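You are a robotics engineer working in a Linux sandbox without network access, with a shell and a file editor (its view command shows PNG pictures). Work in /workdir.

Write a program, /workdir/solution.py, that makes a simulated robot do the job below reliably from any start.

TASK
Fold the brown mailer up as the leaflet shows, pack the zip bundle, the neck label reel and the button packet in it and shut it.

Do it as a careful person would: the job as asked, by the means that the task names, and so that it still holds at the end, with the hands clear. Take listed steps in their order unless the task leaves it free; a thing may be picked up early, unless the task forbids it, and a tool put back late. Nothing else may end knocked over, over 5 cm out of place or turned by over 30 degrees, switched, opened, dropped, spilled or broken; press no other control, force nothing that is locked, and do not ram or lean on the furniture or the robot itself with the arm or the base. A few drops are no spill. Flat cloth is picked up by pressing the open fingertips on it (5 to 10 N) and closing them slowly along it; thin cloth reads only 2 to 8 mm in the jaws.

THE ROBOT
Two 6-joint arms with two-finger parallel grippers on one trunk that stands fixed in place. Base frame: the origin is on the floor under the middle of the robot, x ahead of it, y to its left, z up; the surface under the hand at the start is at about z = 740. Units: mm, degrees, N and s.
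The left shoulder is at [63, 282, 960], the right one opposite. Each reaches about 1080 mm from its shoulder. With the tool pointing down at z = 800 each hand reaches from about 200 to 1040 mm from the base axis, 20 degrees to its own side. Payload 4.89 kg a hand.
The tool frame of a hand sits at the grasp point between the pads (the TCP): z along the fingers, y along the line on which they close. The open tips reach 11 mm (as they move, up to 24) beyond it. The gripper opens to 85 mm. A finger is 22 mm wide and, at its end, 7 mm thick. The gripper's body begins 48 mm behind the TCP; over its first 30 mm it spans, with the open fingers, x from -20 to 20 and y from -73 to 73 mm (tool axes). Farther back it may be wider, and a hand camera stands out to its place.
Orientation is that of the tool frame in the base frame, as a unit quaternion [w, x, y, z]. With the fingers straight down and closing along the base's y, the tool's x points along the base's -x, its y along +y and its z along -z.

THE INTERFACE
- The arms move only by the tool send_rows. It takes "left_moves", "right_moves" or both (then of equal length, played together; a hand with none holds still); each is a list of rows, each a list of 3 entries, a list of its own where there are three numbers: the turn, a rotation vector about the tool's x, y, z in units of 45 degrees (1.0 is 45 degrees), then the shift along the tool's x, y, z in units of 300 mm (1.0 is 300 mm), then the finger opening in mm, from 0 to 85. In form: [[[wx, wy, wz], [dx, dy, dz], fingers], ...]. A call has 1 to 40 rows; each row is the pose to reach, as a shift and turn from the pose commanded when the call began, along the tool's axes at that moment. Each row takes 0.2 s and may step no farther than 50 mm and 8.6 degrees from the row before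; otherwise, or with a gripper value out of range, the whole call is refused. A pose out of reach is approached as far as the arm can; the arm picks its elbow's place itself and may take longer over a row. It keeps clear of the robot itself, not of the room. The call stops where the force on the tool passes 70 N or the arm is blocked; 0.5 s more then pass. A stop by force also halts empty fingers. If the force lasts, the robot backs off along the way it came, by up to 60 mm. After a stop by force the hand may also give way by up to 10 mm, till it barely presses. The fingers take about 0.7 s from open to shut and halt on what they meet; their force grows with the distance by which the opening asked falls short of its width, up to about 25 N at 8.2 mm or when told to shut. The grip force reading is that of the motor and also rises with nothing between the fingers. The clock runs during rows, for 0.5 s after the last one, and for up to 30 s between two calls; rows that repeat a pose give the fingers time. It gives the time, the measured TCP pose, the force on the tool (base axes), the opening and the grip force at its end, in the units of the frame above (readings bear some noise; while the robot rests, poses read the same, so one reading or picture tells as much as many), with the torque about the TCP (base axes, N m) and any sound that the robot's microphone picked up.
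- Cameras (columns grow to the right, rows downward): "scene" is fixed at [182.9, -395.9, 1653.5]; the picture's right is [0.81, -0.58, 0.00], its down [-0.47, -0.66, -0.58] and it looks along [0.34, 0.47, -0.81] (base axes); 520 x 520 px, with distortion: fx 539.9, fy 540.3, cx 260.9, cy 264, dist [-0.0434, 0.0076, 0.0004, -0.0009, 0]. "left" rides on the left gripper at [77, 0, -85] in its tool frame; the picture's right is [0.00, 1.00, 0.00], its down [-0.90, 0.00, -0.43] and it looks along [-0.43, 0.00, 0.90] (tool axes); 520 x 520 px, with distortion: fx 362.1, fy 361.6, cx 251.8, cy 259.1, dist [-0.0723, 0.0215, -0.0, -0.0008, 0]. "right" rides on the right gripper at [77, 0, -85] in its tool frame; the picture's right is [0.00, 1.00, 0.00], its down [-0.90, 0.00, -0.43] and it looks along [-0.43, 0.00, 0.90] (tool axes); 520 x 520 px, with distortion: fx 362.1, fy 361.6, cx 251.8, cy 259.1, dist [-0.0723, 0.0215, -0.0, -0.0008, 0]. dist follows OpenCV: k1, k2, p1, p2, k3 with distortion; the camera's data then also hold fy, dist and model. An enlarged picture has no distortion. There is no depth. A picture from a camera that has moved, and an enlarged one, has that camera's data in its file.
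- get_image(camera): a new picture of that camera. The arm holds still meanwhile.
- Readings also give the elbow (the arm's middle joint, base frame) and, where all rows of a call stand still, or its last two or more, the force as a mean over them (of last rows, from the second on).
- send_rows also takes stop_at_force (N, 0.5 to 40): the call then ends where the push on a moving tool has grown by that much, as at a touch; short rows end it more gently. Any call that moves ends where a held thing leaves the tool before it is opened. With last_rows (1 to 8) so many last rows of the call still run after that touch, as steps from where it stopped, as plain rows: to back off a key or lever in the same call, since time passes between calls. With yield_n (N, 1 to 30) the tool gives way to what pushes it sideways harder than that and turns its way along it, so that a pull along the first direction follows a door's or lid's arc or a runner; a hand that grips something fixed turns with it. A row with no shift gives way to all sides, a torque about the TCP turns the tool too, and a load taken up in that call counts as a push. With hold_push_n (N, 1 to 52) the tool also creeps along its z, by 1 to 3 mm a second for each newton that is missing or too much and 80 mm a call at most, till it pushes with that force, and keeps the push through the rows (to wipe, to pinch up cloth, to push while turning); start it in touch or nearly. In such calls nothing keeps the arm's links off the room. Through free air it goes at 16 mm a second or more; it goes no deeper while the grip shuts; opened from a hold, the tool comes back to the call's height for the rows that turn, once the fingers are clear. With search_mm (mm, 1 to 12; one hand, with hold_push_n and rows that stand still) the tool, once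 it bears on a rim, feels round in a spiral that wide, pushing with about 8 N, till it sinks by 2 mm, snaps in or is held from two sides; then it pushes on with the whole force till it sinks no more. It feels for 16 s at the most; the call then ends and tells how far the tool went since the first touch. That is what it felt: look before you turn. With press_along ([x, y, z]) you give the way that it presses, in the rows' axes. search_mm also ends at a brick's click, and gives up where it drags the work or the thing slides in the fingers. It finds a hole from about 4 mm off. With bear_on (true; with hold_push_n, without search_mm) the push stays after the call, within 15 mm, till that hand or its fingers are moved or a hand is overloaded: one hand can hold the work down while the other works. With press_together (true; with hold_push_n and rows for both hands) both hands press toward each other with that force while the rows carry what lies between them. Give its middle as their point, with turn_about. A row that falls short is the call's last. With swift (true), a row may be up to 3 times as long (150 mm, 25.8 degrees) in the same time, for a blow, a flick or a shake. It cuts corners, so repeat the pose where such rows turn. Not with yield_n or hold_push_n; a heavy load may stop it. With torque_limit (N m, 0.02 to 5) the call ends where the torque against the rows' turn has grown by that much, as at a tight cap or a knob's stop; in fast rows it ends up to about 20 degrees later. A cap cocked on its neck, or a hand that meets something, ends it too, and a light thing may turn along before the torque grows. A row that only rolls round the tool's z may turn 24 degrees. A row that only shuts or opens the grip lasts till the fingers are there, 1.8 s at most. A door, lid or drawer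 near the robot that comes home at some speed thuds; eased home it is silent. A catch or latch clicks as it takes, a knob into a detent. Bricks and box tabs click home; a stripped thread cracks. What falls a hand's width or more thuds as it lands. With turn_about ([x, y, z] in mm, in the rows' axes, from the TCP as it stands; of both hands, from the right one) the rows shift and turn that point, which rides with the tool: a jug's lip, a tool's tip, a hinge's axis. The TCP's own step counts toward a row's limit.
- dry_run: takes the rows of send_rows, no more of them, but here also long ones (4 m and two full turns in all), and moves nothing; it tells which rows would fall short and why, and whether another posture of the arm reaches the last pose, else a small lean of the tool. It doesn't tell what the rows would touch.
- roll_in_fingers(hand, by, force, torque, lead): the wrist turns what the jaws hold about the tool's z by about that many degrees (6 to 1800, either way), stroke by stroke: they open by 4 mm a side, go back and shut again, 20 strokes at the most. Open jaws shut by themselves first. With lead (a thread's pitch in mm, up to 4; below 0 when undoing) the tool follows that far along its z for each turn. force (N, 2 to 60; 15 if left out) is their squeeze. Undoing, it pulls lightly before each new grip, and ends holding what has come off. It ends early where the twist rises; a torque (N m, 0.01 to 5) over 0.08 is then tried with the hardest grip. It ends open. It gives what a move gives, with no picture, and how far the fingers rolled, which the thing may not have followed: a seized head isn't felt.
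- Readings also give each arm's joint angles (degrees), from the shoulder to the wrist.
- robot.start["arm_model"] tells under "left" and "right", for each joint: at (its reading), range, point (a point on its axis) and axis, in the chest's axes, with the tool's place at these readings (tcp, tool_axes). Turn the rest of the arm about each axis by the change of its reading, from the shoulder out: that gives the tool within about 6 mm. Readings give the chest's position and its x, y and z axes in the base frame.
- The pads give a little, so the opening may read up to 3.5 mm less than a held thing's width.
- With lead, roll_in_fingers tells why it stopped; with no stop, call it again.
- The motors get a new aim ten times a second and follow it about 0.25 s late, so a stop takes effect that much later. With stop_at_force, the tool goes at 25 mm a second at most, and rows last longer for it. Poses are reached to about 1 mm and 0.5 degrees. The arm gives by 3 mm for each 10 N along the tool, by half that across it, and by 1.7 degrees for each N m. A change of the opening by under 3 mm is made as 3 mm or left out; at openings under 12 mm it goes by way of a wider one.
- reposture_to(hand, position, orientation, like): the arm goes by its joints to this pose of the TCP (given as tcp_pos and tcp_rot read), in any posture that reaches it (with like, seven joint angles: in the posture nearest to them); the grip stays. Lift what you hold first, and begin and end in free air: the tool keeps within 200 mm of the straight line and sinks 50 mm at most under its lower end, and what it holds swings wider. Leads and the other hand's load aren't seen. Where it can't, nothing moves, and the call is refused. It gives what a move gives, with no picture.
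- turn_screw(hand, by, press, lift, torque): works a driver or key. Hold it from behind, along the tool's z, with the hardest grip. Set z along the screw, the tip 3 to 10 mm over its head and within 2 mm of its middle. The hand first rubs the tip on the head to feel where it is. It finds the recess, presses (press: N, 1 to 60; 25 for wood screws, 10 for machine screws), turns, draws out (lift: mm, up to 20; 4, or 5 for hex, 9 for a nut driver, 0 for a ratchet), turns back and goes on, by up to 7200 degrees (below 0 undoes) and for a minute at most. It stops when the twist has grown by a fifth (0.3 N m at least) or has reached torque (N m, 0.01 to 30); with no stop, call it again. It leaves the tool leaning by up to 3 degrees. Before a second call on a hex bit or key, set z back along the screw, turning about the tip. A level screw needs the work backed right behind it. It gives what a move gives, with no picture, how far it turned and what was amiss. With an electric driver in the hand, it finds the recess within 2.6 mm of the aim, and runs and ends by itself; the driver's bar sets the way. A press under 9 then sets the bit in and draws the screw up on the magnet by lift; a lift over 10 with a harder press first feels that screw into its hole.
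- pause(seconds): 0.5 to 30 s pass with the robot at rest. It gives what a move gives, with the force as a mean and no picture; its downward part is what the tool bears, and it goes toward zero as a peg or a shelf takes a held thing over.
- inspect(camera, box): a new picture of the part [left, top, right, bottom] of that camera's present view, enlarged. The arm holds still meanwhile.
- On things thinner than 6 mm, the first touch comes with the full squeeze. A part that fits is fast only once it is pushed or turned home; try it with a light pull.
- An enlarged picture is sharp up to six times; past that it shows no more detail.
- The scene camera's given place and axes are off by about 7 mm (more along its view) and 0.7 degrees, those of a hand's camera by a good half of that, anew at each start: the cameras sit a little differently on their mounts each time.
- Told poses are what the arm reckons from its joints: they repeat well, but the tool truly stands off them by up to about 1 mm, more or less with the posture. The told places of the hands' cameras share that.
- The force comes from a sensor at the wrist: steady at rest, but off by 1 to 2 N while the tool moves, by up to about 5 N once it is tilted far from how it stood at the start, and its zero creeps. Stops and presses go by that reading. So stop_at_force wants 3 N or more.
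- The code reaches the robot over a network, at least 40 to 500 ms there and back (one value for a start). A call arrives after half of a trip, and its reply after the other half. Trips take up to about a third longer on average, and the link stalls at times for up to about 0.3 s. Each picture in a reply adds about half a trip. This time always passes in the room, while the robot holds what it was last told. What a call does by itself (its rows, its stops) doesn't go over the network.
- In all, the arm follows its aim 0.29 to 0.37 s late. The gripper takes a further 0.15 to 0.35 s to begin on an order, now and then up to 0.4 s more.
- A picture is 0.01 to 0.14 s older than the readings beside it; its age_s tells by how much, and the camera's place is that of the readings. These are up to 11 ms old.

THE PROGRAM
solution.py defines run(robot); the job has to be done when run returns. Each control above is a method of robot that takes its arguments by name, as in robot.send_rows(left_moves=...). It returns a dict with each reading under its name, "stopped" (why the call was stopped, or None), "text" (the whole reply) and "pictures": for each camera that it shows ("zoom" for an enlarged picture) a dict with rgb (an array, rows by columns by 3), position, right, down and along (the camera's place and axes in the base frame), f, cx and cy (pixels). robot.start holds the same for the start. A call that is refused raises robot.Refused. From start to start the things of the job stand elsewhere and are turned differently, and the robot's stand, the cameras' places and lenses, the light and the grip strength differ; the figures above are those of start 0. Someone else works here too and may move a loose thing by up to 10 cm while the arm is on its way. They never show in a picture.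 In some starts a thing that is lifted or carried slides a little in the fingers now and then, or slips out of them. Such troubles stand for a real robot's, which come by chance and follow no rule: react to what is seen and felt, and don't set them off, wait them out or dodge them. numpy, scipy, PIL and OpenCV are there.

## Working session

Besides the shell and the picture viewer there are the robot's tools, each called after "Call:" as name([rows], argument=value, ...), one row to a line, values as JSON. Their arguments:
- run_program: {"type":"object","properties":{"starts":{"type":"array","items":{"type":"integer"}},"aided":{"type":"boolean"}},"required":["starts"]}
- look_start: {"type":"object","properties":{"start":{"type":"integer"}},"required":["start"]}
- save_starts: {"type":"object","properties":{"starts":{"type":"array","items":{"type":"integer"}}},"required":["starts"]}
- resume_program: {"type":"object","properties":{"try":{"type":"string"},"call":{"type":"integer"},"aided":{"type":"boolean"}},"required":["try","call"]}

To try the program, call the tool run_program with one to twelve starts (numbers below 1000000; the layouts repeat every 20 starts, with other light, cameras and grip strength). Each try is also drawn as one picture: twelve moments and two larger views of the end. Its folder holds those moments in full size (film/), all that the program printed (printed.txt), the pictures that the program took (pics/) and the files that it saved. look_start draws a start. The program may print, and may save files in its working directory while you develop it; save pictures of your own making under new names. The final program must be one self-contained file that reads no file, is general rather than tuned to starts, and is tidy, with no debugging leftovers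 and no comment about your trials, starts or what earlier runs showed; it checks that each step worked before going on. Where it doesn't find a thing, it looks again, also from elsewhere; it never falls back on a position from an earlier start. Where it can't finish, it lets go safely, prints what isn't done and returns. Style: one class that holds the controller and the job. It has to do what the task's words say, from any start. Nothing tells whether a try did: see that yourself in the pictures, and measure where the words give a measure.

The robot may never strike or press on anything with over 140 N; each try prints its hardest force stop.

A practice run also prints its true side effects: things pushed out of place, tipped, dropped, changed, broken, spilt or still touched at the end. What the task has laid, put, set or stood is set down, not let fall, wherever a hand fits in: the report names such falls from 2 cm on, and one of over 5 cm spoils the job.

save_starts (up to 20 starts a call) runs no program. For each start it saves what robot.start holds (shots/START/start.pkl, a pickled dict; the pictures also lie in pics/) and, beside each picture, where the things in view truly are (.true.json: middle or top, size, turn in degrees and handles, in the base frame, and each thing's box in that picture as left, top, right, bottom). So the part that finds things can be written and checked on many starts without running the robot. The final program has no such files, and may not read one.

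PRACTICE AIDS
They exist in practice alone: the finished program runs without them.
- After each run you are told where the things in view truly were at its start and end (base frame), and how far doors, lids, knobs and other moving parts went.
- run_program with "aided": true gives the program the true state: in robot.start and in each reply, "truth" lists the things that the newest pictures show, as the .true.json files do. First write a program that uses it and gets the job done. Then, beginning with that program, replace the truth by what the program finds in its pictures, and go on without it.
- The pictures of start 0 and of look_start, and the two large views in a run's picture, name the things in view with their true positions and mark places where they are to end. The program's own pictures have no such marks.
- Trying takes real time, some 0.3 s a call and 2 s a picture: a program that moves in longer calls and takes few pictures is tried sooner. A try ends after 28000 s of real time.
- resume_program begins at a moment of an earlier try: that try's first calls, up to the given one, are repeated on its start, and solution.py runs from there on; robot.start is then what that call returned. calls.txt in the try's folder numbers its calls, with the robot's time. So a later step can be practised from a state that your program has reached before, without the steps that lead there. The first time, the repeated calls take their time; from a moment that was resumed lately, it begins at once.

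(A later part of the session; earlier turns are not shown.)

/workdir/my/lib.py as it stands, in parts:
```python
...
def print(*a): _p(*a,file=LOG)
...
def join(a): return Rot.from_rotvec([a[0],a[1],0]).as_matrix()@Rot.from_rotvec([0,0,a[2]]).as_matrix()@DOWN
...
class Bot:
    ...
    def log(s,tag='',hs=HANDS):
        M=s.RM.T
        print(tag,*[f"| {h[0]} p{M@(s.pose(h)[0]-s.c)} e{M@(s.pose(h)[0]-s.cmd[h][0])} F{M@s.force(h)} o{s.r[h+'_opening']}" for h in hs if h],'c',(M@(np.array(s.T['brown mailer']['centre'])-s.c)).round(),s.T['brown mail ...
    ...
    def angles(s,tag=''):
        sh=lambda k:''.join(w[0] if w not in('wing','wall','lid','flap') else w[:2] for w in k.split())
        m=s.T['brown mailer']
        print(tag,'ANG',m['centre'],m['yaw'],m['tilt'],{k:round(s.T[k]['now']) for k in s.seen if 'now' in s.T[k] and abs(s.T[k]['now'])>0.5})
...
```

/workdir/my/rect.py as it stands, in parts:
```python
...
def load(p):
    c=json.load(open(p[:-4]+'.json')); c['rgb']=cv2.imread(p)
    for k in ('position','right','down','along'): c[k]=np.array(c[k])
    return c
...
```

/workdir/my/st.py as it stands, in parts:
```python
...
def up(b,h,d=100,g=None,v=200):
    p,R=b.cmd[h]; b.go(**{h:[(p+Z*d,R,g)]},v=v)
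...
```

```bash
mkdir -p /workdir/src; cd /workdir/src; python3 - <<'E'
import json
print({(json.load(open(f'/workdir/shots/{s}/pics/000_{c}.json')).get('model'),round(json.load(open(f'/workdir/shots/{s}/pics/000_{c}.json'))['f'])) for s in range(20) for c in ('left','right')})
import pickle; st=pickle.load(open('/workdir/shots/3/start.pkl','rb')); print({k:(v if k!='rgb' else v.shape) for k,v in st['pictures']['left'].items()}); print(list(st))
E
cat > p0.py <<'E'
"""Folds the brown mailer, packs the zip bundle, the reel and the button packet in it, and shuts it.

The mailer's frame has its origin on the table under the middle of its floor, with u toward the lid, v to the
left and z up.  A side is +1 (left) or -1 (right).  Lengths are in mm, angles in degrees, forces in N.
"""
from types import SimpleNamespace

import cv2
import numpy as np
from scipy.ndimage import map_coordinates
from scipy.spatial.transform import Rotation

TABLE = 740.0
HALF_CARD = 1.4
U, V, Z = np.eye(3)
HAND = {1: 'left', -1: 'right'}


def mirrored(points):
    return points + [(u, -v) for u, v in points[::-1]]


# name: (parent, a point on the hinge, the way outward from the hinge, outline), all on the flat blank
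PANELS = {
    'floor': (None, None, None, mirrored([(-54, 93.3), (54, 93.3)])),
    'front': ('floor', (-54, 0), (-1, 0), mirrored([(-54, 90), (-125, 90)])),
    'back': ('floor', (54, 0), (1, 0), mirrored([(54, 90), (125, 90)])),
    'lid': ('back', (125, 0), (1, 0), mirrored([(125, 82), (229.6, 82)])),
    'tuck flap': ('lid', (229.6, 0), (1, 0), mirrored([(229.6, 78), (276, 78), (290, 72), (296, 58)])),
}
for _side, _hand in HAND.items():
    _ear = [(57, 90), (123, 90), (121.5, 115), (107, 140), (57, 140)]
    for _name, _parent, _hinge, _outline in (
            ('front ear', 'front', 90, [(-u, v) for u, v in _ear]),
            ('back ear', 'back', 90, _ear),
            ('wing', 'lid', 82, [(127, 82), (223, 82), (202, 145), (172, 145), (150, 125), (135, 102)]),
            ('outer', 'floor', 93.3, [(-56, 93.3), (56, 93.3), (56, 164.2), (-56, 164.2)]),
            ('top', _hand + ' outer', 164.2, [(-54, 164.2), (54, 164.2), (54, 171.2), (-54, 171.2)]),
            ('inner', _hand + ' top', 171.2, [(-52, 171.2), (52, 171.2), (49, 240), (-49, 240)])):
        PANELS[f'{_hand} {_name}'] = (_parent, (0, _side * _hinge), (0, _side), [(u, _side * v) for u, v in _outline])


def sin(degrees):
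    return np.sin(np.radians(degrees))


def cos(degrees):
    return np.cos(np.radians(degrees))


def unit(vector):
    return np.asarray(vector, float) / np.linalg.norm(vector)


def turn(axis, degrees):
    x, y, z = unit(axis)
    cross = np.array([[0, -z, y], [z, 0, -x], [-y, x, 0]])
    return np.eye(3) + sin(degrees) * cross + (1 - cos(degrees)) * cross @ cross


def wrapped(degrees, period=360):
    return (degrees + period / 2) % period - period / 2


def panel_frames(angles):
    """Each panel's rotation and offset in the mailer's frame; an inner wall bends as far as its wall top."""
    frames = {'floor': (np.eye(3), HALF_CARD * Z)}
    for name, (parent, hinge, outward, _) in PANELS.items():
        if parent:
            rotation, offset = frames[parent]
            angle = angles.get(name.replace('inner', 'top'), 0)
            if angle:
                bend, hinge = turn([outward[1], -outward[0], 0], angle), np.array([*hinge, 0.0])
                rotation, offset = rotation @ bend, rotation @ (hinge - bend @ hinge) + offset
            frames[name] = rotation, offset
    return frames


def placed_panels(state):
    """The same in the base frame, for a state that also holds the mailer's x, y and heading."""
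    heading, origin = turn(Z, state['heading']), np.array([state['x'], state['y'], TABLE])
    return {name: (heading @ rotation, heading @ offset + origin)
            for name, (rotation, offset) in panel_frames(state).items()}


class Setback(Exception):
    """A step did not go as it should; the hands let go and it is tried again."""


class Packer:
E
cat > p2.py <<'E'
    # ------------------------------------------------------------------ seeing

    def picture(self, side):
        """A hand camera's picture, freed of distortion and sorted into card, table and neither."""
        shot = self.robot.get_image(camera=HAND[side])['pictures'][HAND[side]]
        lens = np.array([[shot['f'], 0, shot['cx']], [0, shot.get('fy') or shot['f'], shot['cy']], [0, 0, 1.0]])
        rgb = np.asarray(shot['rgb'], np.float32)
        if shot.get('dist') is not None:
            rgb = cv2.undistort(rgb, lens, np.array(shot['dist'], float))
        rgb = cv2.GaussianBlur(rgb, (0, 0), 0.9) + 4
        light = rgb.mean(2)
        tint = np.log(rgb[..., :2] / rgb[..., 2:])
        if side not in self.table_tint:
            bright = tint[light > 0.6 * np.percentile(light, 80)]
            counts, bins = np.histogram(bright[:, 0], np.arange(-0.6, 1.2, 0.02))
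            counts = np.convolve(counts, [1, 2, 3, 2, 1], 'same')
            palest = bins[np.argmax(counts > 0.4 * counts.max())]
            self.table_tint[side] = np.median(bright[np.abs(bright[:, 0] - palest - 0.03) < 0.08], axis=0)
        red, green = np.moveaxis(tint - self.table_tint[side], 2, 0)
        brown = red / 0.36
        neutral = np.abs(brown) < 0.3
        light /= np.percentile(light[neutral], 75) if neutral.any() else 130
        card = (brown > 0.55) & (green > 0.35 * red) & (light > 0.2)
        table = (np.abs(brown) < 0.45) & (light > 0.5)
        return SimpleNamespace(side=side, lens=lens, position=np.array(shot['position'], float),
                               axes=np.array([shot['right'], shot['down'], shot['along']], float).T,
                               light=light, red=red, green=green, brown=brown,
                               evidence=card.astype(np.float32) - table)

    def camera(self, view, state=None):
        """The view's projection matrix, with the camera's mounting error taken out."""
        state = {**self.mounting, **(state or {})}
        error = np.array([state.get((view.side, i), 0.0) for i in range(6)])
        axes = view.axes @ Rotation.from_rotvec(np.radians(error[3:])).as_matrix()
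        return view.lens @ axes.T @ np.c_[np.eye(3), -(view.position + view.axes @ error[:3])]

    @staticmethod
    def project(camera, points):
        image = points @ camera[:, :3].T + camera[:, 3]
        return image[..., :2] / np.maximum(image[..., 2:], 20)

    def ground_map(self, view, corner, pitch, height=TABLE):
        """The homography from a grid on a level plane (columns along x, rows along y) to the view's pixels."""
        return self.camera(view) @ np.array([[pitch, 0, corner[0]], [0, pitch, corner[1]], [0, 0, height], [0, 0, 1]])

    @staticmethod
    def flattened(image, homography, size, fill=0.0):
        flat = cv2.warpPerspective(image.astype(np.float32), homography, size, borderValue=fill,
                                   flags=cv2.INTER_LINEAR | cv2.WARP_INVERSE_MAP)
        columns, rows = np.meshgrid(np.arange(size[0]), np.arange(size[1]))
        flat[homography[2, 0] * columns + homography[2, 1] * rows + homography[2, 2] < 20] = fill
        return flat

    def silhouette(self, camera, state, shape):
        mask = np.zeros(shape, np.uint8)
        for name, (rotation, offset) in placed_panels(state).items():
            corners = np.array([(u, v, z) for u, v in PANELS[name][3] for z in (-HALF_CARD, HALF_CARD)])
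            pixels = np.clip(self.project(camera, corners @ rotation.T + offset), -4000, 4000)
            cv2.fillConvexPoly(mask, cv2.convexHull(np.int32(np.round(pixels * 8))), 1, shift=3)
        return mask

    def agreement(self, views, state):
        """The share of the mailer's outline, as it would look in this state, that the views show as card."""
        inside = np.concatenate([view.evidence[self.silhouette(self.camera(view), state, view.light.shape) > 0]
                                 for view in views])
        return inside.sum(), (inside > 0).sum() / max((inside != 0).sum(), 1)

    def search_pose(self, views, state, reach, headings):
        """The place and heading, within reach of the state's, at which the silhouette covers most card."""
        pitch, margin = 4.0, int(reach / 4)
        half = 100 + margin
        corner, size = np.array([state['x'], state['y']]) - half * pitch, (2 * half + 1,) * 2
        maps = [self.ground_map(view, corner, pitch) for view in views]
        evidence = [self.flattened(view.evidence, h, size) for view, h in zip(views, maps)]
        best = (-np.inf, state)
        for change in headings:
            trial, score = {**state, 'heading': wrapped(state['heading'] + change)}, 0
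            for view, homography, seen in zip(views, maps, evidence):
                to_grid = np.linalg.inv(homography) @ self.camera(view)
                shape = self.silhouette(to_grid * 1000 * np.sign(to_grid[2] @ [state['x'], state['y'], TABLE, 1]),
                                        trial, size)
                template = shape[margin:-margin, margin:-margin].astype(np.float32)
                score = score + cv2.matchTemplate(seen, template, cv2.TM_CCORR)
            _, peak, _, (column, row) = cv2.minMaxLoc(score)
            if peak > best[0]:
                best = peak, {**trial, 'x': state['x'] + (column - margin) * pitch,
                              'y': state['y'] + (row - margin) * pitch}
        return best[1]

    def outline_matches(self, view, state, width):
        """Points of the model's silhouette, each with its normal and the card's edge found along that normal."""
        camera = self.camera(view, state)
        mask = self.silhouette(camera, state, view.light.shape).astype(np.float32)
        steps = np.arange(-width - 3, width + 3.1, 0.5)
        matches = {}
        for name, (rotation, offset) in placed_panels(state).items():
            corners = np.array([(u, v, 0.0) for u, v in PANELS[name][3]])
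            edges = list(zip(corners, np.roll(corners, -1, 0)))
            shares = [(np.arange(n) + 0.5) / n for n in (int(np.linalg.norm(b - a) / 6) for a, b in edges)]
            points = np.vstack([a + share[:, None] * (b - a) for (a, b), share in zip(edges, shares)])
            along = np.vstack([np.tile(unit(b - a), (len(share), 1)) for (a, b), share in zip(edges, shares)])
            points, along = np.vstack([points, points]), np.vstack([along, -along])

            def seen(local):
                return self.project(camera, local @ rotation.T + offset)

            tangent = seen(points + along) - seen(points)
            normals = tangent[:, ::-1] * (1, -1) / np.maximum(np.linalg.norm(tangent, axis=1), 1e-6)[:, None]
            points[:, 2] = HALF_CARD * np.sign(((seen(points + Z) - seen(points)) * normals).sum(1))
            pixels = seen(points)

            def profile(image, distances):
                at = pixels[:, None] + normals[:, None] * distances[:, None]
                return map_coordinates(image, [at[..., 1], at[..., 0]], order=1, cval=np.nan)

            free = (profile(mask, np.array([1.5, 3, 5, 7])) < 0.5).all(1) & (profile(mask, np.array([-3.0])) > 0.5)[:, 0]
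            points, pixels, normals = points[free], pixels[free], normals[free]
            if not len(points):
                continue
            brown, evidence = profile(view.brown, steps), profile(view.evidence, steps)
            crossing = ((brown[:, 6:-7] >= 0.5) & (brown[:, 7:-6] < 0.5)
                        & (evidence[:, :-13] > 0.5) & (evidence[:, 13:] < -0.5))
            nearest = np.where(crossing, np.abs(steps[6:-7]), np.inf).argmin(1) + 6
            found = np.nonzero(crossing.any(1))[0]
            before, after = brown[found, nearest[found]], brown[found, nearest[found] + 1]
            distance = steps[nearest[found]] + 0.5 * (before - 0.5) / (before - after)
            matches[name] = points[found], normals[found], (pixels[found] * normals[found]).sum(1) + distance
        return matches

    def fit(self, views, state, spread):
        """Fits the parts of the state named in spread (name: how far it may be off) to the card's edges."""
        names, sigma = list(spread), np.array(list(spread.values()), float)
        prior = np.array([state.get(name, 0.0) for name in names])
        values, errors = prior.copy(), np.zeros(0)
        for width in (14, 10, 7, 5, 4, 3, 3):
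            matches = [self.outline_matches(view, {**state, **dict(zip(names, values))}, width) for view in views]

            def residuals(trial):
                trial = {**state, **dict(zip(names, trial))}
                frames, parts = placed_panels(trial), [np.zeros(0)]
                for view, found in zip(views, matches):
                    camera = self.camera(view, trial)
                    for name, (points, normals, target) in found.items():
                        pixels = self.project(camera, points @ frames[name][0].T + frames[name][1])
                        parts.append((pixels * normals).sum(1) - target)
                return np.concatenate(parts)

            errors = residuals(values)
            slopes = np.stack([(residuals(values + 0.05 * step) - errors) / 0.05 for step in np.eye(len(names))], 1)
            change = np.zeros(len(names))
            for _ in range(4):
                weights = 0.25 / (1 + ((errors + slopes @ change) / (0.3 * width)) ** 2)
                change = np.linalg.solve(slopes.T @ (weights[:, None] * slopes) + np.diag(sigma ** -2.0),
                                         (prior - values) / sigma ** 2 - slopes.T @ (weights * errors))
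            values += change
            errors = errors + slopes @ change
        self.last_errors = errors
        return {**state, **dict(zip(names, values))}, int((np.abs(errors) < 1.5).sum())

E
cat > off.py <<'E'
# offline helpers
import json,cv2,numpy as np,glob,os
src=''.join(open('/workdir/src/'+f).read() for f in ('p0.py','p2.py')+(('p2b.py',) if os.path.exists('/workdir/src/p2b.py') else ()))
G={}; exec(src,G); globals().update({k:v for k,v in G.items() if not k.startswith('__')})
np.set_printoptions(suppress=True,precision=2,linewidth=200)
class Stub:
    def get_image(s,camera):
        c=json.load(open(s.f[:-4]+'.json')); c['rgb']=cv2.imread(s.f)[:,:,::-1]; return {'pictures':{camera:c}}
def new():
    P=Packer.__new__(Packer); P.robot=Stub(); P.table_tint={}; P.mounting={}; return P
def view(P,f):
    P.robot.f=f; v=P.picture(1 if 'left' in os.path.basename(f) else -1); v.f=f; return v
def rgb(v):
    c=json.load(open(v.f[:-4]+'.json')); im=cv2.undistort(cv2.imread(v.f),v.lens,np.array(c['dist'],float)); return np.clip(im*(225/np.percentile(im,98)),0,255).astype(np.uint8)
def overlay(P,v,st,k=1):
    im=cv2.resize(rgb(v),None,fx=k,fy=k,interpolation=cv2.INTER_CUBIC); cam=P.camera(v,st)
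    for n,(R,t) in placed_panels(st).items():
        px=P.project(cam,np.array([(a,b,1.4) for a,b in PANELS[n][3]])@R.T+t)
        cv2.polylines(im,[np.int32(np.clip((px+.5)*k-.5,-3000,3000)*8)],True,(255,60,0),1,cv2.LINE_AA,3)
    return im
def grid(ims,cols,k=1,fn='/workdir/my/m.png'):
    ims=list(ims)
    while len(ims)%cols: ims.append(np.zeros_like(ims[0]))
    im=np.vstack([np.hstack(ims[i:i+cols]) for i in range(0,len(ims),cols)])
    cv2.imwrite(fn,cv2.resize(im,None,fx=k,fy=k,interpolation=cv2.INTER_AREA))
E
cat > t1.py <<'E'
from off import *
import time
acc=[]
for s in (3,10,13,16):
    P=new(); fs=sorted(glob.glob(f'/workdir/runs/024_start{s}/pics/*.png'))[3:]; vs=[view(P,f) for f in fs]; t=time.time()
    st=P.search_pose(vs[:2],dict(x=560,y=60,heading=0),220,range(-180,180,5)); print(s,st,round(time.time()-t,1))
    st,n=P.fit(vs[:4],st,dict(x=30,y=30,heading=10))
    sp=dict(x=30,y=30,heading=10); sp.update({(sd,i):(4 if i<3 else .4) for sd in (1,-1) for i in range(6)})
    st,n=P.fit(vs[:4],st,sp); P.mounting={k:v for k,v in st.items() if isinstance(k,tuple)}
    print('  ',np.array([st[k] for k in ('x','y','heading')]),n,P.last_errors.std().round(2),np.array(list(P.mounting.values())),round(time.time()-t,1),P.agreement(vs[:4],st))
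    for v in vs[:4]:
        a,n=P.fit([v],st,dict(x=30,y=30,heading=10)); print('     single',np.array([a[k]-st[k] for k in ('x','y','heading')]),n,np.mean(P.last_errors).round(2))
    b=P.search_pose(vs[4:],st,200,range(-80,80,4)); b,n=P.fit(vs[4:],b,dict(x=30,y=30,heading=10)); print('   after',np.array([b[k] for k in ('x','y','heading')]),n)
    for v,q in zip(vs[2:],(st,st,b,b)):
        H=P.camera(v)@np.r_[np.c_[turn(Z,q['heading']),[q['x'],q['y'],742.8]],[[0,0,0,1]]]@np.array([[.4,0,-140],[0,.4,-260],[0,0,0],[0,0,1]])
        for flip in (1,0):
            im=cv2.warpPerspective(rgb(v),H,(1150,1301),flags=cv2.INTER_CUBIC|cv2.WARP_INVERSE_MAP)
            near=im[650:] if v.side>0 else im[:651][::-1]
        acc.append(near)
im=np.median(acc,0).astype(np.uint8); im=np.clip((im-40.)*1.5,0,255).astype(np.uint8); cv2.imwrite('/workdir/my/blank2.png',im)
for n,p in PANELS.items(): cv2.polylines(im,[np.int32((np.array(p[3])+(140,0))/.4*8)],True,(255,60,0),1,cv2.LINE_AA,3)
cv2.imwrite('/workdir/my/m.png',cv2.resize(im,None,fx=1.3,fy=1.3))
E
python3 t1.py
```

```text
{('radial', 362)}
{'position': array([ 458.4,  167. , 1105.2]), 'right': array([1.4e-03, 1.0e+00, 8.0e-04]), 'down': array([ 0.9029, -0.0017,  0.4299]), 'along': array([ 0.4299,  0.    , -0.9029]), 'f': 362.1, 'cx': 251.8, 'cy': 259.1, 'fy': 361.6, 'dist': array([-0.0723,  0.0215, -0.    , -0.0008,  0.    ]), 'model': 'radial', 'age_s': 0.051, 'rgb': (520, 520, 3)}
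['stopped', 'text', 'time', 'left_tcp_pos', 'left_tcp_rot', 'left_force', 'left_moment', 'left_opening', 'left_grip_force', 'left_joint angles', 'left_elbow', 'right_tcp_pos', 'right_tcp_rot', 'right_force', 'right_moment', 'right_opening', 'right_grip_force', 'right_joint angles', 'right_elbow', 'chest position', 'chest axes', 'pictures', 'arm_model']
3 {'x': 584.0, 'y': 28.0, 'heading': -10.0} 0.4
   [581.36  28.37  -7.36] 812 0.74 [ 4.16 -2.28  0.33  0.38  0.36 -0.13 -1.67  1.71 -0.42 -0.05  0.2   0.3 ] 0.9 (np.float32(234613.0), np.float64(0.9749039516458781))
     single [-0.25 -0.32 -0.09] 140 0.11
     single [-0.14  0.2   0.03] 189 0.15
     single [ 0.04 -0.27  0.09] 246 0.02
     single [ 0.11  0.28 -0.08] 237 0.04
   after [558.52   8.31  -2.51] 453
10 {'x': 664.0, 'y': 160.0, 'heading': -65.0} 0.4
   [665.17 158.09 -66.74] 821 0.8 [ 2.74 -2.71 -1.57 -0.14 -0.4   0.17  1.44 -2.86  4.86 -0.19  0.15 -0.16] 0.9 (np.float32(234203.0), np.float64(0.9742237772999154))
     single [-0.17 -0.07  0.08] 203 0.23
     single [ 0.09  0.09 -0.06] 145 0.11
     single [-0.03 -0.07  0.03] 239 0.15
     single [ 0.12  0.04 -0.03] 228 0.02
   after [546.8   35.69 -28.87] 429
13 {'x': 656.0, 'y': 76.0, 'heading': 30.0} 0.4
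   [664.14  75.26  32.01] 814 0.75 [ 2.96  1.62 -1.63 -0.37  0.09 -0.11  3.04  1.14 -0.73 -0.47 -0.17 -0.03] 0.9 (np.float32(221913.0), np.float64(0.9694802804446155))
     single [-0.13 -0.26  0.04] 201 0.04
     single [-0.84  1.11 -0.06] 127 0.23
     single [ 0.3  -0.44  0.12] 256 -0.1
     single [ 0.2   0.31 -0.14] 229 0.12
   after [556.85   4.1    7.29] 458
16 {'x': 420.0, 'y': 112.0, 'heading': -5.0} 0.4
   [426.42 112.03  -5.99] 860 0.67 [ 0.81  1.05  1.33 -0.23 -0.2   0.02  0.32  0.33 -4.61 -0.44  0.01  0.15] 0.8 (np.float32(268009.0), np.float64(0.9842200164051124))
     single [-0.12 -0.2   0.01] 213 0.11
     single [-0.1   0.33 -0.02] 148 0.16
     single [ 0.08 -0.25  0.06] 249 0.07
     single [ 0.13  0.25 -0.04] 255 0.14
   after [405.83  22.56  -0.11] 469
```

View /workdir/my/m.png

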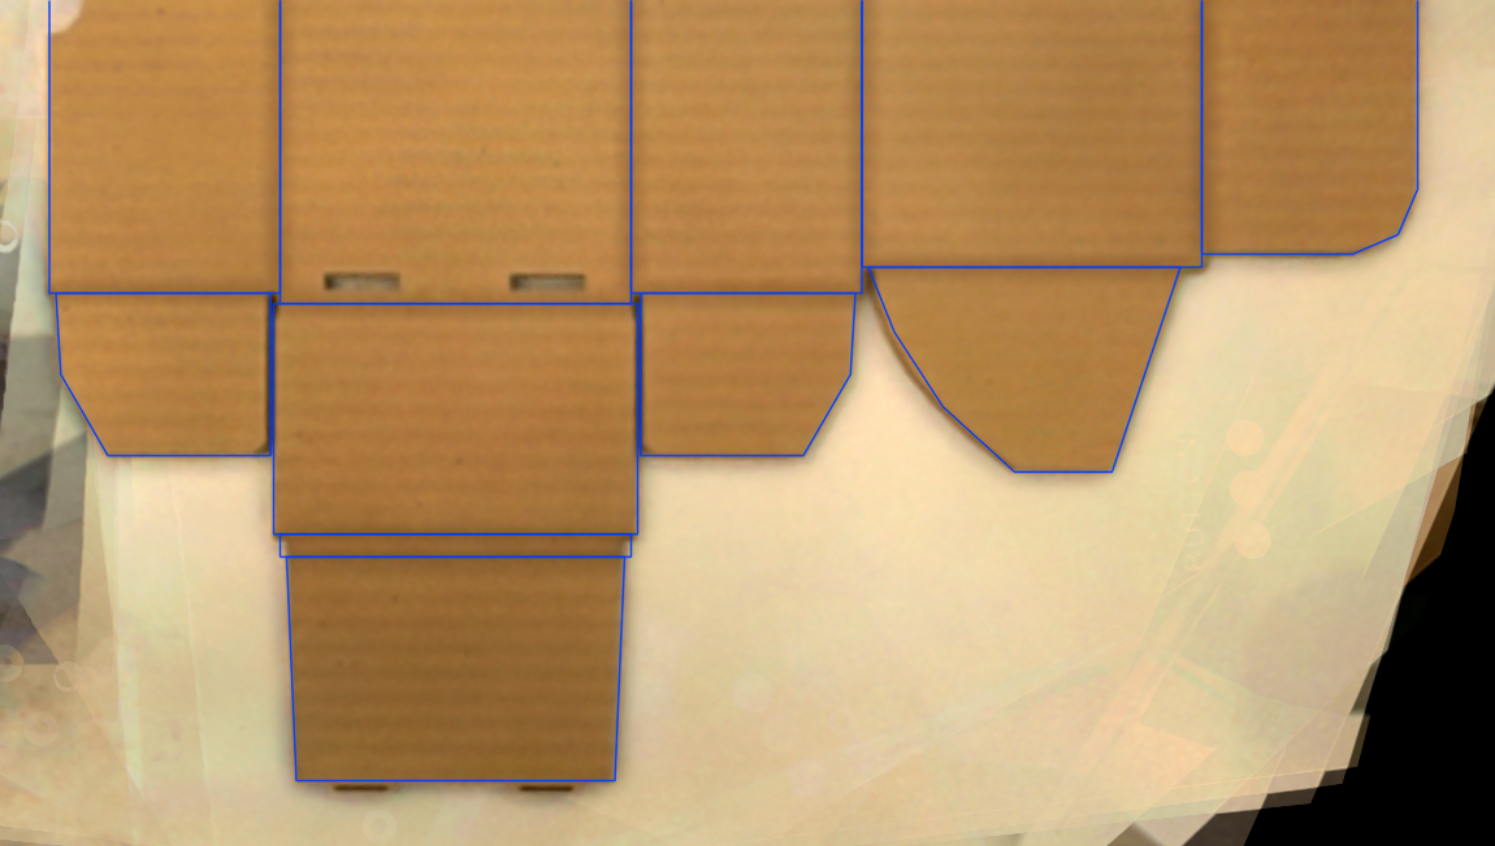

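```bash
cd /workdir/src; python3 - <<'E'
import cv2,numpy as np
im=cv2.imread('/workdir/my/blank2.png').astype(float)/1.5+44
q=np.log(im[...,2]/im[...,0]); q=cv2.GaussianBlur(q,(0,0),1)
print(np.percentile(q[100:200,300:500],50),np.percentile(q[450:500,800:900],50))
t=(np.percentile(q[100:200,300:500],50)+np.percentile(q[450:500,800:900],50))/2
def cross(vals,xs):
    i=np.nonzero((vals[:-1]>t)!=(vals[1:]>t))[0]; return [round(xs[k]+(t-vals[k])/(vals[k+1]-vals[k])*.4,1) for k in i]
us=np.arange(1150)*.4-140; vs=np.arange(651)*.4
for v in (30,50,58,62,66,70,74,76,86,92,100,106,110,115,120,125,130,135,138,143,150,160,167,175,200,235): print('v',v,cross(q[int(v/.4)],us))
for u in (-100,-70,0,70,100,180,195,226,240,270): print('u',u,cross(q[:,int((u+140)/.4)],vs))
E
```

```text
0.6022400260288151 0.26256328252984096
v 30 [np.float64(-125.1), np.float64(295.8)]
v 50 [np.float64(-125.5), np.float64(295.6)]
v 58 [np.float64(-125.4), np.float64(295.2)]
v 62 [np.float64(-125.1), np.float64(294.6)]
v 66 [np.float64(-125.2), np.float64(292.8)]
v 70 [np.float64(-125.0), np.float64(290.0)]
v 74 [np.float64(-125.1), np.float64(285.4)]
v 76 [np.float64(-125.1), np.float64(282.4)]
v 86 [np.float64(-125.1), np.float64(-38.1), np.float64(-18.6), np.float64(18.5), np.float64(38.4), np.float64(222.6)]
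v 92 [np.float64(-123.5), np.float64(123.8), np.float64(128.6), np.float64(220.4)]
v 100 [np.float64(-122.6), np.float64(122.0), np.float64(131.2), np.float64(217.6)]
v 106 [np.float64(-122.1), np.float64(121.7), np.float64(134.0), np.float64(215.8)]
v 110 [np.float64(-122.0), np.float64(121.5), np.float64(136.5), np.float64(214.2)]
v 115 [np.float64(-121.3), np.float64(120.9), np.float64(139.7), np.float64(212.5)]
v 120 [np.float64(-118.6), np.float64(118.7), np.float64(144.1), np.float64(210.4)]
v 125 [np.float64(-115.8), np.float64(115.5), np.float64(148.1), np.float64(208.8)]
v 130 [np.float64(-113.1), np.float64(112.7), np.float64(153.2), np.float64(206.9), np.float64(312.9), np.float64(313.8)]
v 135 [np.float64(-110.1), np.float64(109.9), np.float64(159.0), np.float64(205.4)]
v 138 [np.float64(-108.2), np.float64(107.7), np.float64(162.5), np.float64(204.2)]
v 143 [np.float64(-56.0), np.float64(55.3), np.float64(169.0), np.float64(202.2), np.float64(307.8), np.float64(309.3)]
v 150 [np.float64(-56.0), np.float64(55.2), np.float64(301.7), np.float64(303.9), np.float64(304.6), np.float64(308.1)]
v 160 [np.float64(-56.0), np.float64(55.1), np.float64(300.4), np.float64(306.1)]
v 167 [np.float64(-52.3), np.float64(51.3), np.float64(297.3), np.float64(303.9)]
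v 175 [np.float64(-51.6), np.float64(50.9), np.float64(294.0), np.float64(297.9)]
v 200 [np.float64(-50.7), np.float64(49.6)]
v 235 [np.float64(-49.4), np.float64(48.2)]
u -100 [np.float64(139.8)]
u -70 [np.float64(140.1)]
u 0 [np.float64(240.5)]
u 70 [np.float64(140.7)]
u 100 [np.float64(140.7)]
u 180 [np.float64(144.8)]
u 195 [np.float64(145.0)]
u 226 [np.float64(83.4)]
u 240 [np.float64(78.4)]
u 270 [np.float64(78.4)]
```

```bash
cd /workdir/src; python3 - <<'E'
s=open('p0.py').read()
s=s.replace("mirrored([(229.6, 78), (276, 78), (290, 72), (296, 58)])","mirrored([(229.6, 78.3), (277, 78.3), (290, 70.5), (295.6, 57)])")
s=s.replace("[(57, 90), (123, 90), (121.5, 115), (107, 140), (57, 140)]","[(57, 90), (123, 90), (121.2, 115), (106.8, 140.2), (57, 140.2)]")
s=s.replace("[(127, 82), (223, 82), (202, 145), (172, 145), (150, 125), (135, 102)]","[(126, 82), (224, 82), (201.5, 145), (171, 145), (148, 125), (133, 105)]")
s=s.replace("[(-56, 93.3), (56, 93.3), (56, 164.2), (-56, 164.2)]","[(-55.6, 93.3), (55.6, 93.3), (55.6, 164.2), (-55.6, 164.2)]")
s=s.replace("[(-54, 164.2), (54, 164.2), (54, 171.2), (-54, 171.2)]","[(-52, 164.2), (52, 164.2), (52, 171.2), (-52, 171.2)]")
s=s.replace("[(-52, 171.2), (52, 171.2), (49, 240), (-49, 240)]","[(-51.5, 171.2), (51.5, 171.2), (48.8, 240.3), (-48.8, 240.3)]")
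s=s.replace('''

def mirrored''','''
GOODS = {'zip bundle': (127, 27), 'button packet': (58, 40), 'neck label reel': (50, 50)}
GOODS_HEIGHT = 16


def mirrored''',1)
open('p0.py','w').write(s)
E
cat > p2b.py <<'E'
    def find_table_edge(self, views):
        """The x of the table's front edge: the straight step in brightness that runs along y in every view."""
        corner, pitch, size = (200, -500), 2.0, (200, 540)
        strength = 0
        for view in views:
            homography = self.ground_map(view, corner, pitch)
            usable = cv2.erode(np.uint8((view.evidence <= 0) & (view.light > 0.1)), np.ones((9, 9)), borderValue=0)
            seen = self.flattened(usable, homography, size) > 0.99
            layers = np.dstack([self.flattened(layer, homography, size) for layer in (np.log(view.light), 2 * view.red)])
            slope = cv2.blur(np.gradient(layers, axis=1), (1, 15))
            step = np.minimum(np.linalg.norm(slope, axis=2), 0.05)
            strength = strength + (step * seen).sum(0) / np.maximum(seen.sum(0), 60)
        self.last_strength = strength
        sharp = strength - cv2.blur(strength[None], (15, 1))[0]
        return corner[0] + pitch * float(np.argmax(sharp))

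    def find_item(self, view, name, rest=TABLE):
        """The item's middle and the direction of its long side, or None where the view does not show it whole."""
        length, width = GOODS[name]
        if name == 'zip bundle':
            mask = (view.red - view.green > 0.5) & (view.green < 0.25)
        elif name == 'button packet':
            mask = view.red < -0.45
        else:
            mask = (view.light < 0.4) & (np.abs(view.brown) < 0.6)
        pitch, size = 1.5, (560, 560)
        corner = view.position[:2] + 300 * view.axes[:2, 2] - 420
        homography = self.ground_map(view, corner, pitch, rest + GOODS_HEIGHT / 2)
        flat = np.uint8(self.flattened(mask, homography, size) > 0.5)
        unseen = self.flattened(np.pad(np.ones((514, 514)), 3), homography, size) < 0.5
        orange = self.flattened(view.brown > 1.2, homography, size) > 0.5
        flat = cv2.morphologyEx(flat, cv2.MORPH_OPEN, np.ones((2, 2)))
        gap = 33 if name == 'zip bundle' else 5
        count, labels = cv2.connectedComponents(
            cv2.dilate(flat, cv2.getStructuringElement(cv2.MORPH_ELLIPSE, (gap, gap))))
        best = None
        for label in range(1, count):
            blob = (labels == label) & (flat > 0)
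            if blob.sum() * pitch ** 2 < 0.2 * length * width or (cv2.dilate(np.uint8(blob), None) > 0)[unseen].any():
                continue
            hull = cv2.convexHull(np.int32(np.argwhere(blob)[:, ::-1]))
            middle, sides, angle = cv2.minAreaRect(hull)
            if sides[0] < sides[1]:
                sides, angle = sides[::-1], angle + 90
            misfit = np.abs(np.array(sides) * pitch - (length + 2, width + 3)).max()
            if name == 'neck label reel' and not orange[cv2.fillConvexPoly(np.zeros_like(flat), hull, 1) > 0].sum() > 20:
                continue
            if misfit < 16 and (best is None or misfit < best.misfit):
                best = SimpleNamespace(at=corner + pitch * (np.array(middle) - 0.5), yaw=wrapped(angle, 180), misfit=misfit,
                                       sides=np.array(sides) * pitch)
        return best

E
python3 t1.py | grep -v single
cat > t2.py <<'E'
from off import *
err={k:[] for k in GOODS}
for s in range(20):
    P=new()
    for c in ('left','right'):
        f=f'/workdir/shots/{s}/pics/000_{c}.png'; v=view(P,f); T={t['name']:t for t in json.load(open(f[:-4]+'.true.json'))['things']}
        for k in GOODS:
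            r=P.find_item(v,k); t=T.get(k)
            if r and t: e=np.r_[r.at-t['centre'][:2],wrapped(r.yaw-t['yaw'],180)]; err[k].append(np.r_[e,r.sides])
            if bool(r)!=bool(t) or (r and np.hypot(*e[:2])>10): print(s,c,k,r and r.at,t and (t['centre'],t['box']))
for k in err: print(k,len(err[k]),np.mean(err[k],0),np.std(err[k],0))
for s in (3,10,13,16):
    P=new(); fs=sorted(glob.glob(f'/workdir/runs/024_start{s}/pics/*.png'))[3:]; vs=[view(P,f) for f in fs]
    for q in (vs[:2],vs[:4],vs[4:]):
        e=P.find_table_edge(q); S=P.last_strength; S=S-cv2.blur(S[None],(15,1))[0]; i=S.argmax(); a=S[i]; S[max(0,i-6):i+7]=0; print(s,e,'%.3f %.3f'%(a,S.max()),end=' | ')
    print(); print([[k[0] for k in GOODS if P.find_item(v,k)] for v in vs])
E
python3 t2.py
```

```text
3 {'x': 584.0, 'y': 28.0, 'heading': -10.0} 0.4
   [581.4   28.35  -7.33] 824 0.64 [ 3.93 -3.13  0.74  0.3   0.38 -0.14 -1.46  1.13 -0.09 -0.11  0.19  0.26] 0.8 (np.float32(234544.0), np.float64(0.9740561080119654))
   after [558.64   8.31  -2.48] 458
10 {'x': 664.0, 'y': 160.0, 'heading': -65.0} 0.4
   [665.19 158.06 -66.71] 840 0.73 [ 2.68 -2.2  -1.65 -0.09 -0.4   0.14  2.2  -2.48  5.   -0.17  0.08 -0.24] 0.9 (np.float32(234205.0), np.float64(0.9735259746299014))
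   after [546.89  35.61 -28.8 ] 428
13 {'x': 656.0, 'y': 76.0, 'heading': 30.0} 0.4
   [664.14  74.9   31.92] 814 0.68 [ 2.66  1.49 -1.15 -0.41  0.09  0.02  2.17  0.07 -0.9  -0.53 -0.06  0.05] 0.9 (np.float32(222148.0), np.float64(0.969701198420149))
   after [556.9    3.62   7.22] 464
16 {'x': 424.0, 'y': 112.0, 'heading': -5.0} 0.4
   [426.56 112.09  -5.96] 864 0.56 [ 1.3  -0.22  1.51 -0.36 -0.25  0.    0.37 -0.86 -4.37 -0.58  0.01  0.1 ] 0.9 (np.float32(268106.0), np.float64(0.9840052569629485))
   after [406.04  22.65  -0.07] 481Traceback (most recent call last):
  File "/workdir/src/t2.py", line 10, in <module>
    if bool(r)!=bool(t) or (r and np.hypot(*e[:2])>10): print(s,c,k,r and r.at,t and (t['centre'],t['box']))
                                                                                                  ~^^^^^^^
KeyError: 'box'
```

```bash
cd /workdir/src; sed -i "s/t\['box'\]/t.get('box')/" t2.py; python3 t2.py
```

```text
0 left button packet None ([453.0, -226.0, 748.0], None)
0 left neck label reel None ([576.0, -383.0, 748.0], None)
0 right zip bundle None ([602.0, 371.0, 748.0], None)
0 right button packet None ([453.0, -226.0, 748.0], [337, -17, 404, 36])
1 left zip bundle None ([428.0, 399.0, 748.0], None)
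1 left button packet None ([542.0, -274.0, 748.0], None)
1 left neck label reel None ([400.0, -248.0, 748.0], None)
1 right zip bundle None ([428.0, 399.0, 748.0], None)
1 right button packet None ([542.0, -274.0, 748.0], [133, -5, 216, 69])
1 right neck label reel None ([400.0, -248.0, 748.0], None)
2 left button packet None ([657.0, -311.0, 748.0], None)
2 left neck label reel None ([551.0, -208.0, 748.0], None)
2 right zip bundle None ([563.0, 473.0, 748.0], None)
3 left zip bundle None ([717.0, 322.0, 748.0], [346, 282, 389, 345])
3 left button packet None ([698.0, -345.0, 748.0], None)
3 left neck label reel None ([536.0, -264.0, 748.0], None)
3 right zip bundle None ([717.0, 322.0, 748.0], None)
4 left zip bundle None ([428.0, 469.0, 748.0], [450, -14, 524, 52])
4 left button packet None ([392.0, -299.0, 748.0], None)
4 left neck label reel None ([634.0, -311.0, 748.0], None)
4 right zip bundle None ([428.0, 469.0, 748.0], None)
4 right button packet None ([392.0, -299.0, 748.0], [180, -17, 233, 12])
5 left zip bundle None ([540.0, 438.0, 748.0], [468, -13, 525, 89])
5 left button packet None ([637.0, -247.0, 748.0], None)
5 left neck label reel None ([591.0, -331.0, 748.0], None)
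5 right zip bundle None ([540.0, 438.0, 748.0], None)
6 left button packet None ([653.0, -349.0, 748.0], None)
6 left neck label reel None ([658.0, -230.0, 748.0], None)
6 right zip bundle None ([480.0, 335.0, 748.0], None)
7 left button packet None ([773.0, -183.0, 748.0], [-15, 311, 23, 356])
7 left neck label reel None ([494.0, -296.0, 748.0], None)
7 right zip bundle None ([545.0, 291.0, 748.0], None)
8 left zip bundle [538.83 416.71] ([529.0, 411.0, 748.0], [377, 145, 416, 261])
8 left button packet None ([694.0, -198.0, 748.0], None)
8 right zip bundle None ([529.0, 411.0, 748.0], None)
9 left button packet None ([698.0, -305.0, 748.0], None)
9 left neck label reel None ([669.0, -229.0, 748.0], None)
9 right zip bundle None ([644.0, 397.0, 748.0], None)
10 left button packet None ([673.0, -204.0, 748.0], None)
10 left neck label reel None ([513.0, -110.0, 748.0], None)
10 right zip bundle None ([620.0, 359.0, 748.0], None)
11 left button packet None ([667.0, -169.0, 748.0], None)
11 left neck label reel None ([500.0, -201.0, 748.0], None)
11 right zip bundle None ([701.0, 404.0, 748.0], None)
11 right neck label reel None ([500.0, -201.0, 748.0], None)
12 left button packet None ([582.0, -301.0, 748.0], None)
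12 left neck label reel None ([680.0, -332.0, 748.0], None)
12 right zip bundle None ([762.0, 503.0, 748.0], None)
13 left zip bundle None ([778.0, 429.0, 748.0], [338, 322, 375, 412])
13 left button packet None ([653.0, -291.0, 748.0], None)
13 left neck label reel None ([860.0, -168.0, 748.0], None)
13 right zip bundle None ([778.0, 429.0, 748.0], None)
13 right neck label reel None ([860.0, -168.0, 748.0], [320, 327, 365, 369])
14 left button packet None ([675.0, -11.0, 748.0], None)
14 left neck label reel None ([462.0, -208.0, 748.0], None)
14 right zip bundle None ([585.0, 490.0, 748.0], None)
15 left zip bundle None ([566.0, 340.0, 748.0], [305, -17, 446, 97])
15 left button packet None ([458.0, -221.0, 748.0], None)
15 left neck label reel None ([599.0, -314.0, 748.0], None)
15 right zip bundle None ([566.0, 340.0, 748.0], None)
15 right button packet None ([458.0, -221.0, 748.0], None)
16 left button packet None ([508.0, -197.0, 748.0], None)
16 left neck label reel None ([422.0, -244.0, 748.0], None)
16 right zip bundle None ([618.0, 430.0, 748.0], None)
16 right neck label reel None ([422.0, -244.0, 748.0], [72, -16, 142, 20])
17 left button packet None ([585.0, -277.0, 748.0], None)
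17 left neck label reel None ([567.0, -352.0, 748.0], None)
17 right zip bundle None ([661.0, 381.0, 748.0], None)
18 left zip bundle None ([565.0, 458.0, 748.0], [341, -10, 476, 75])
18 left button packet None ([483.0, -156.0, 748.0], None)
18 left neck label reel None ([811.0, -285.0, 748.0], None)
18 right zip bundle None ([565.0, 458.0, 748.0], None)
18 right button packet None ([483.0, -156.0, 748.0], [272, 2, 342, 64])
19 left zip bundle None ([456.0, 462.0, 748.0], [392, -15, 518, 24])
19 left button packet None ([674.0, -262.0, 748.0], None)
19 left neck label reel None ([556.0, -275.0, 748.0], None)
19 right zip bundle None ([456.0, 462.0, 748.0], None)
zip bundle 12 [  0.79   1.94   0.22 125.35  25.25] [4.52 2.6  0.43 3.34 0.83]
button packet 15 [ 0.74 -1.85 -0.62 60.16 42.04] [2.41 2.62 0.51 2.24 1.87]
neck label reel 15 [ 1.1  -0.45  4.42 52.32 48.83] [ 2.25  3.8  28.9   2.16  2.23]
3 452.0 0.027 0.010 | 3 452.0 0.045 0.018 | 3 452.0 0.019 0.016 | 
[['z'], ['b', 'n'], [], ['z'], [], []]
10 450.0 0.062 0.009 | 10 450.0 0.087 0.025 | 10 454.0 0.046 0.021 | 
[['z'], ['b', 'n'], ['z'], ['z'], ['b'], ['z', 'n']]
13 444.0 0.064 0.012 | 13 446.0 0.065 0.031 | 13 450.0 0.043 0.020 | 
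[['z'], ['b', 'n'], ['b', 'n'], ['z', 'n'], ['b'], []]
16 296.0 0.049 0.014 | 16 300.0 0.054 0.018 | 16 302.0 0.052 0.009 | 
[['z'], ['b', 'n'], ['b'], ['z'], ['b', 'n'], ['b']]
```

```bash
cd /workdir; ls runs/024_start16/film; python3 - <<'E'
import cv2,glob,numpy as np
fs=sorted(glob.glob('/workdir/runs/024_start16/film/*'))
im=[cv2.imread(f) for f in fs]; print([i.shape for i in im])
cv2.imwrite('/workdir/my/m.png',np.hstack([cv2.resize(i,None,fx=600/i.shape[0],fy=600/i.shape[0]) for i in im[-2:]]))
import pickle; st=pickle.load(open('/workdir/shots/16/start.pkl','rb')); print(st['arm_model']['right'])
E
```

```text
00_0s.png
01_0s.png
02_6s.png
03_6s.png
04_13s.png
05_13s.png
06_21s.png
07_21s.png
08_27s.png
09_27s.png
10_29s.png
11_29s.png
[(400, 640, 3), (400, 640, 3), (400, 640, 3), (400, 640, 3), (400, 640, 3), (400, 640, 3), (400, 640, 3), (400, 640, 3), (400, 640, 3), (400, 640, 3), (400, 640, 3), (400, 640, 3)]
{'at': [16.12, 14.71, 0.0, 93.9, 108.61, 89.99, 16.11], 'range': [[-170.0, 170.0], [-95.0, 112.0], [0.0, 0.0], [2.0, 164.0], [-66.0, 273.0], [-170.0, 170.0], [-175.0, 175.0]], 'point': [[60.0, -420.0, 0.0], [21.7, -287.4, 0.0], [21.7, -287.4, 0.0], [161.7, -383.3, 411.1], [518.6, -280.2, 286.0], [483.4, -158.2, 286.0], [579.4, -130.4, 186.0]], 'axis': [[0.0, 0.0, 1.0], [-0.2776, 0.9607, 0.0], [0.0, 0.0, 0.0], [-0.2776, 0.9607, 0.0], [0.2776, -0.9607, 0.0], [-0.9607, -0.2776, 0.0], [-0.0001, 0.0001, -1.0]], 'slides': [False, False, False, False, False, False, False], 'tcp': [579.4, -130.4, 43.9], 'tool_axes': [[-1.0, -0.0001, 0.0001], [-0.0001, 1.0, 0.0001], [-0.0001, 0.0001, -1.0]]}
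```

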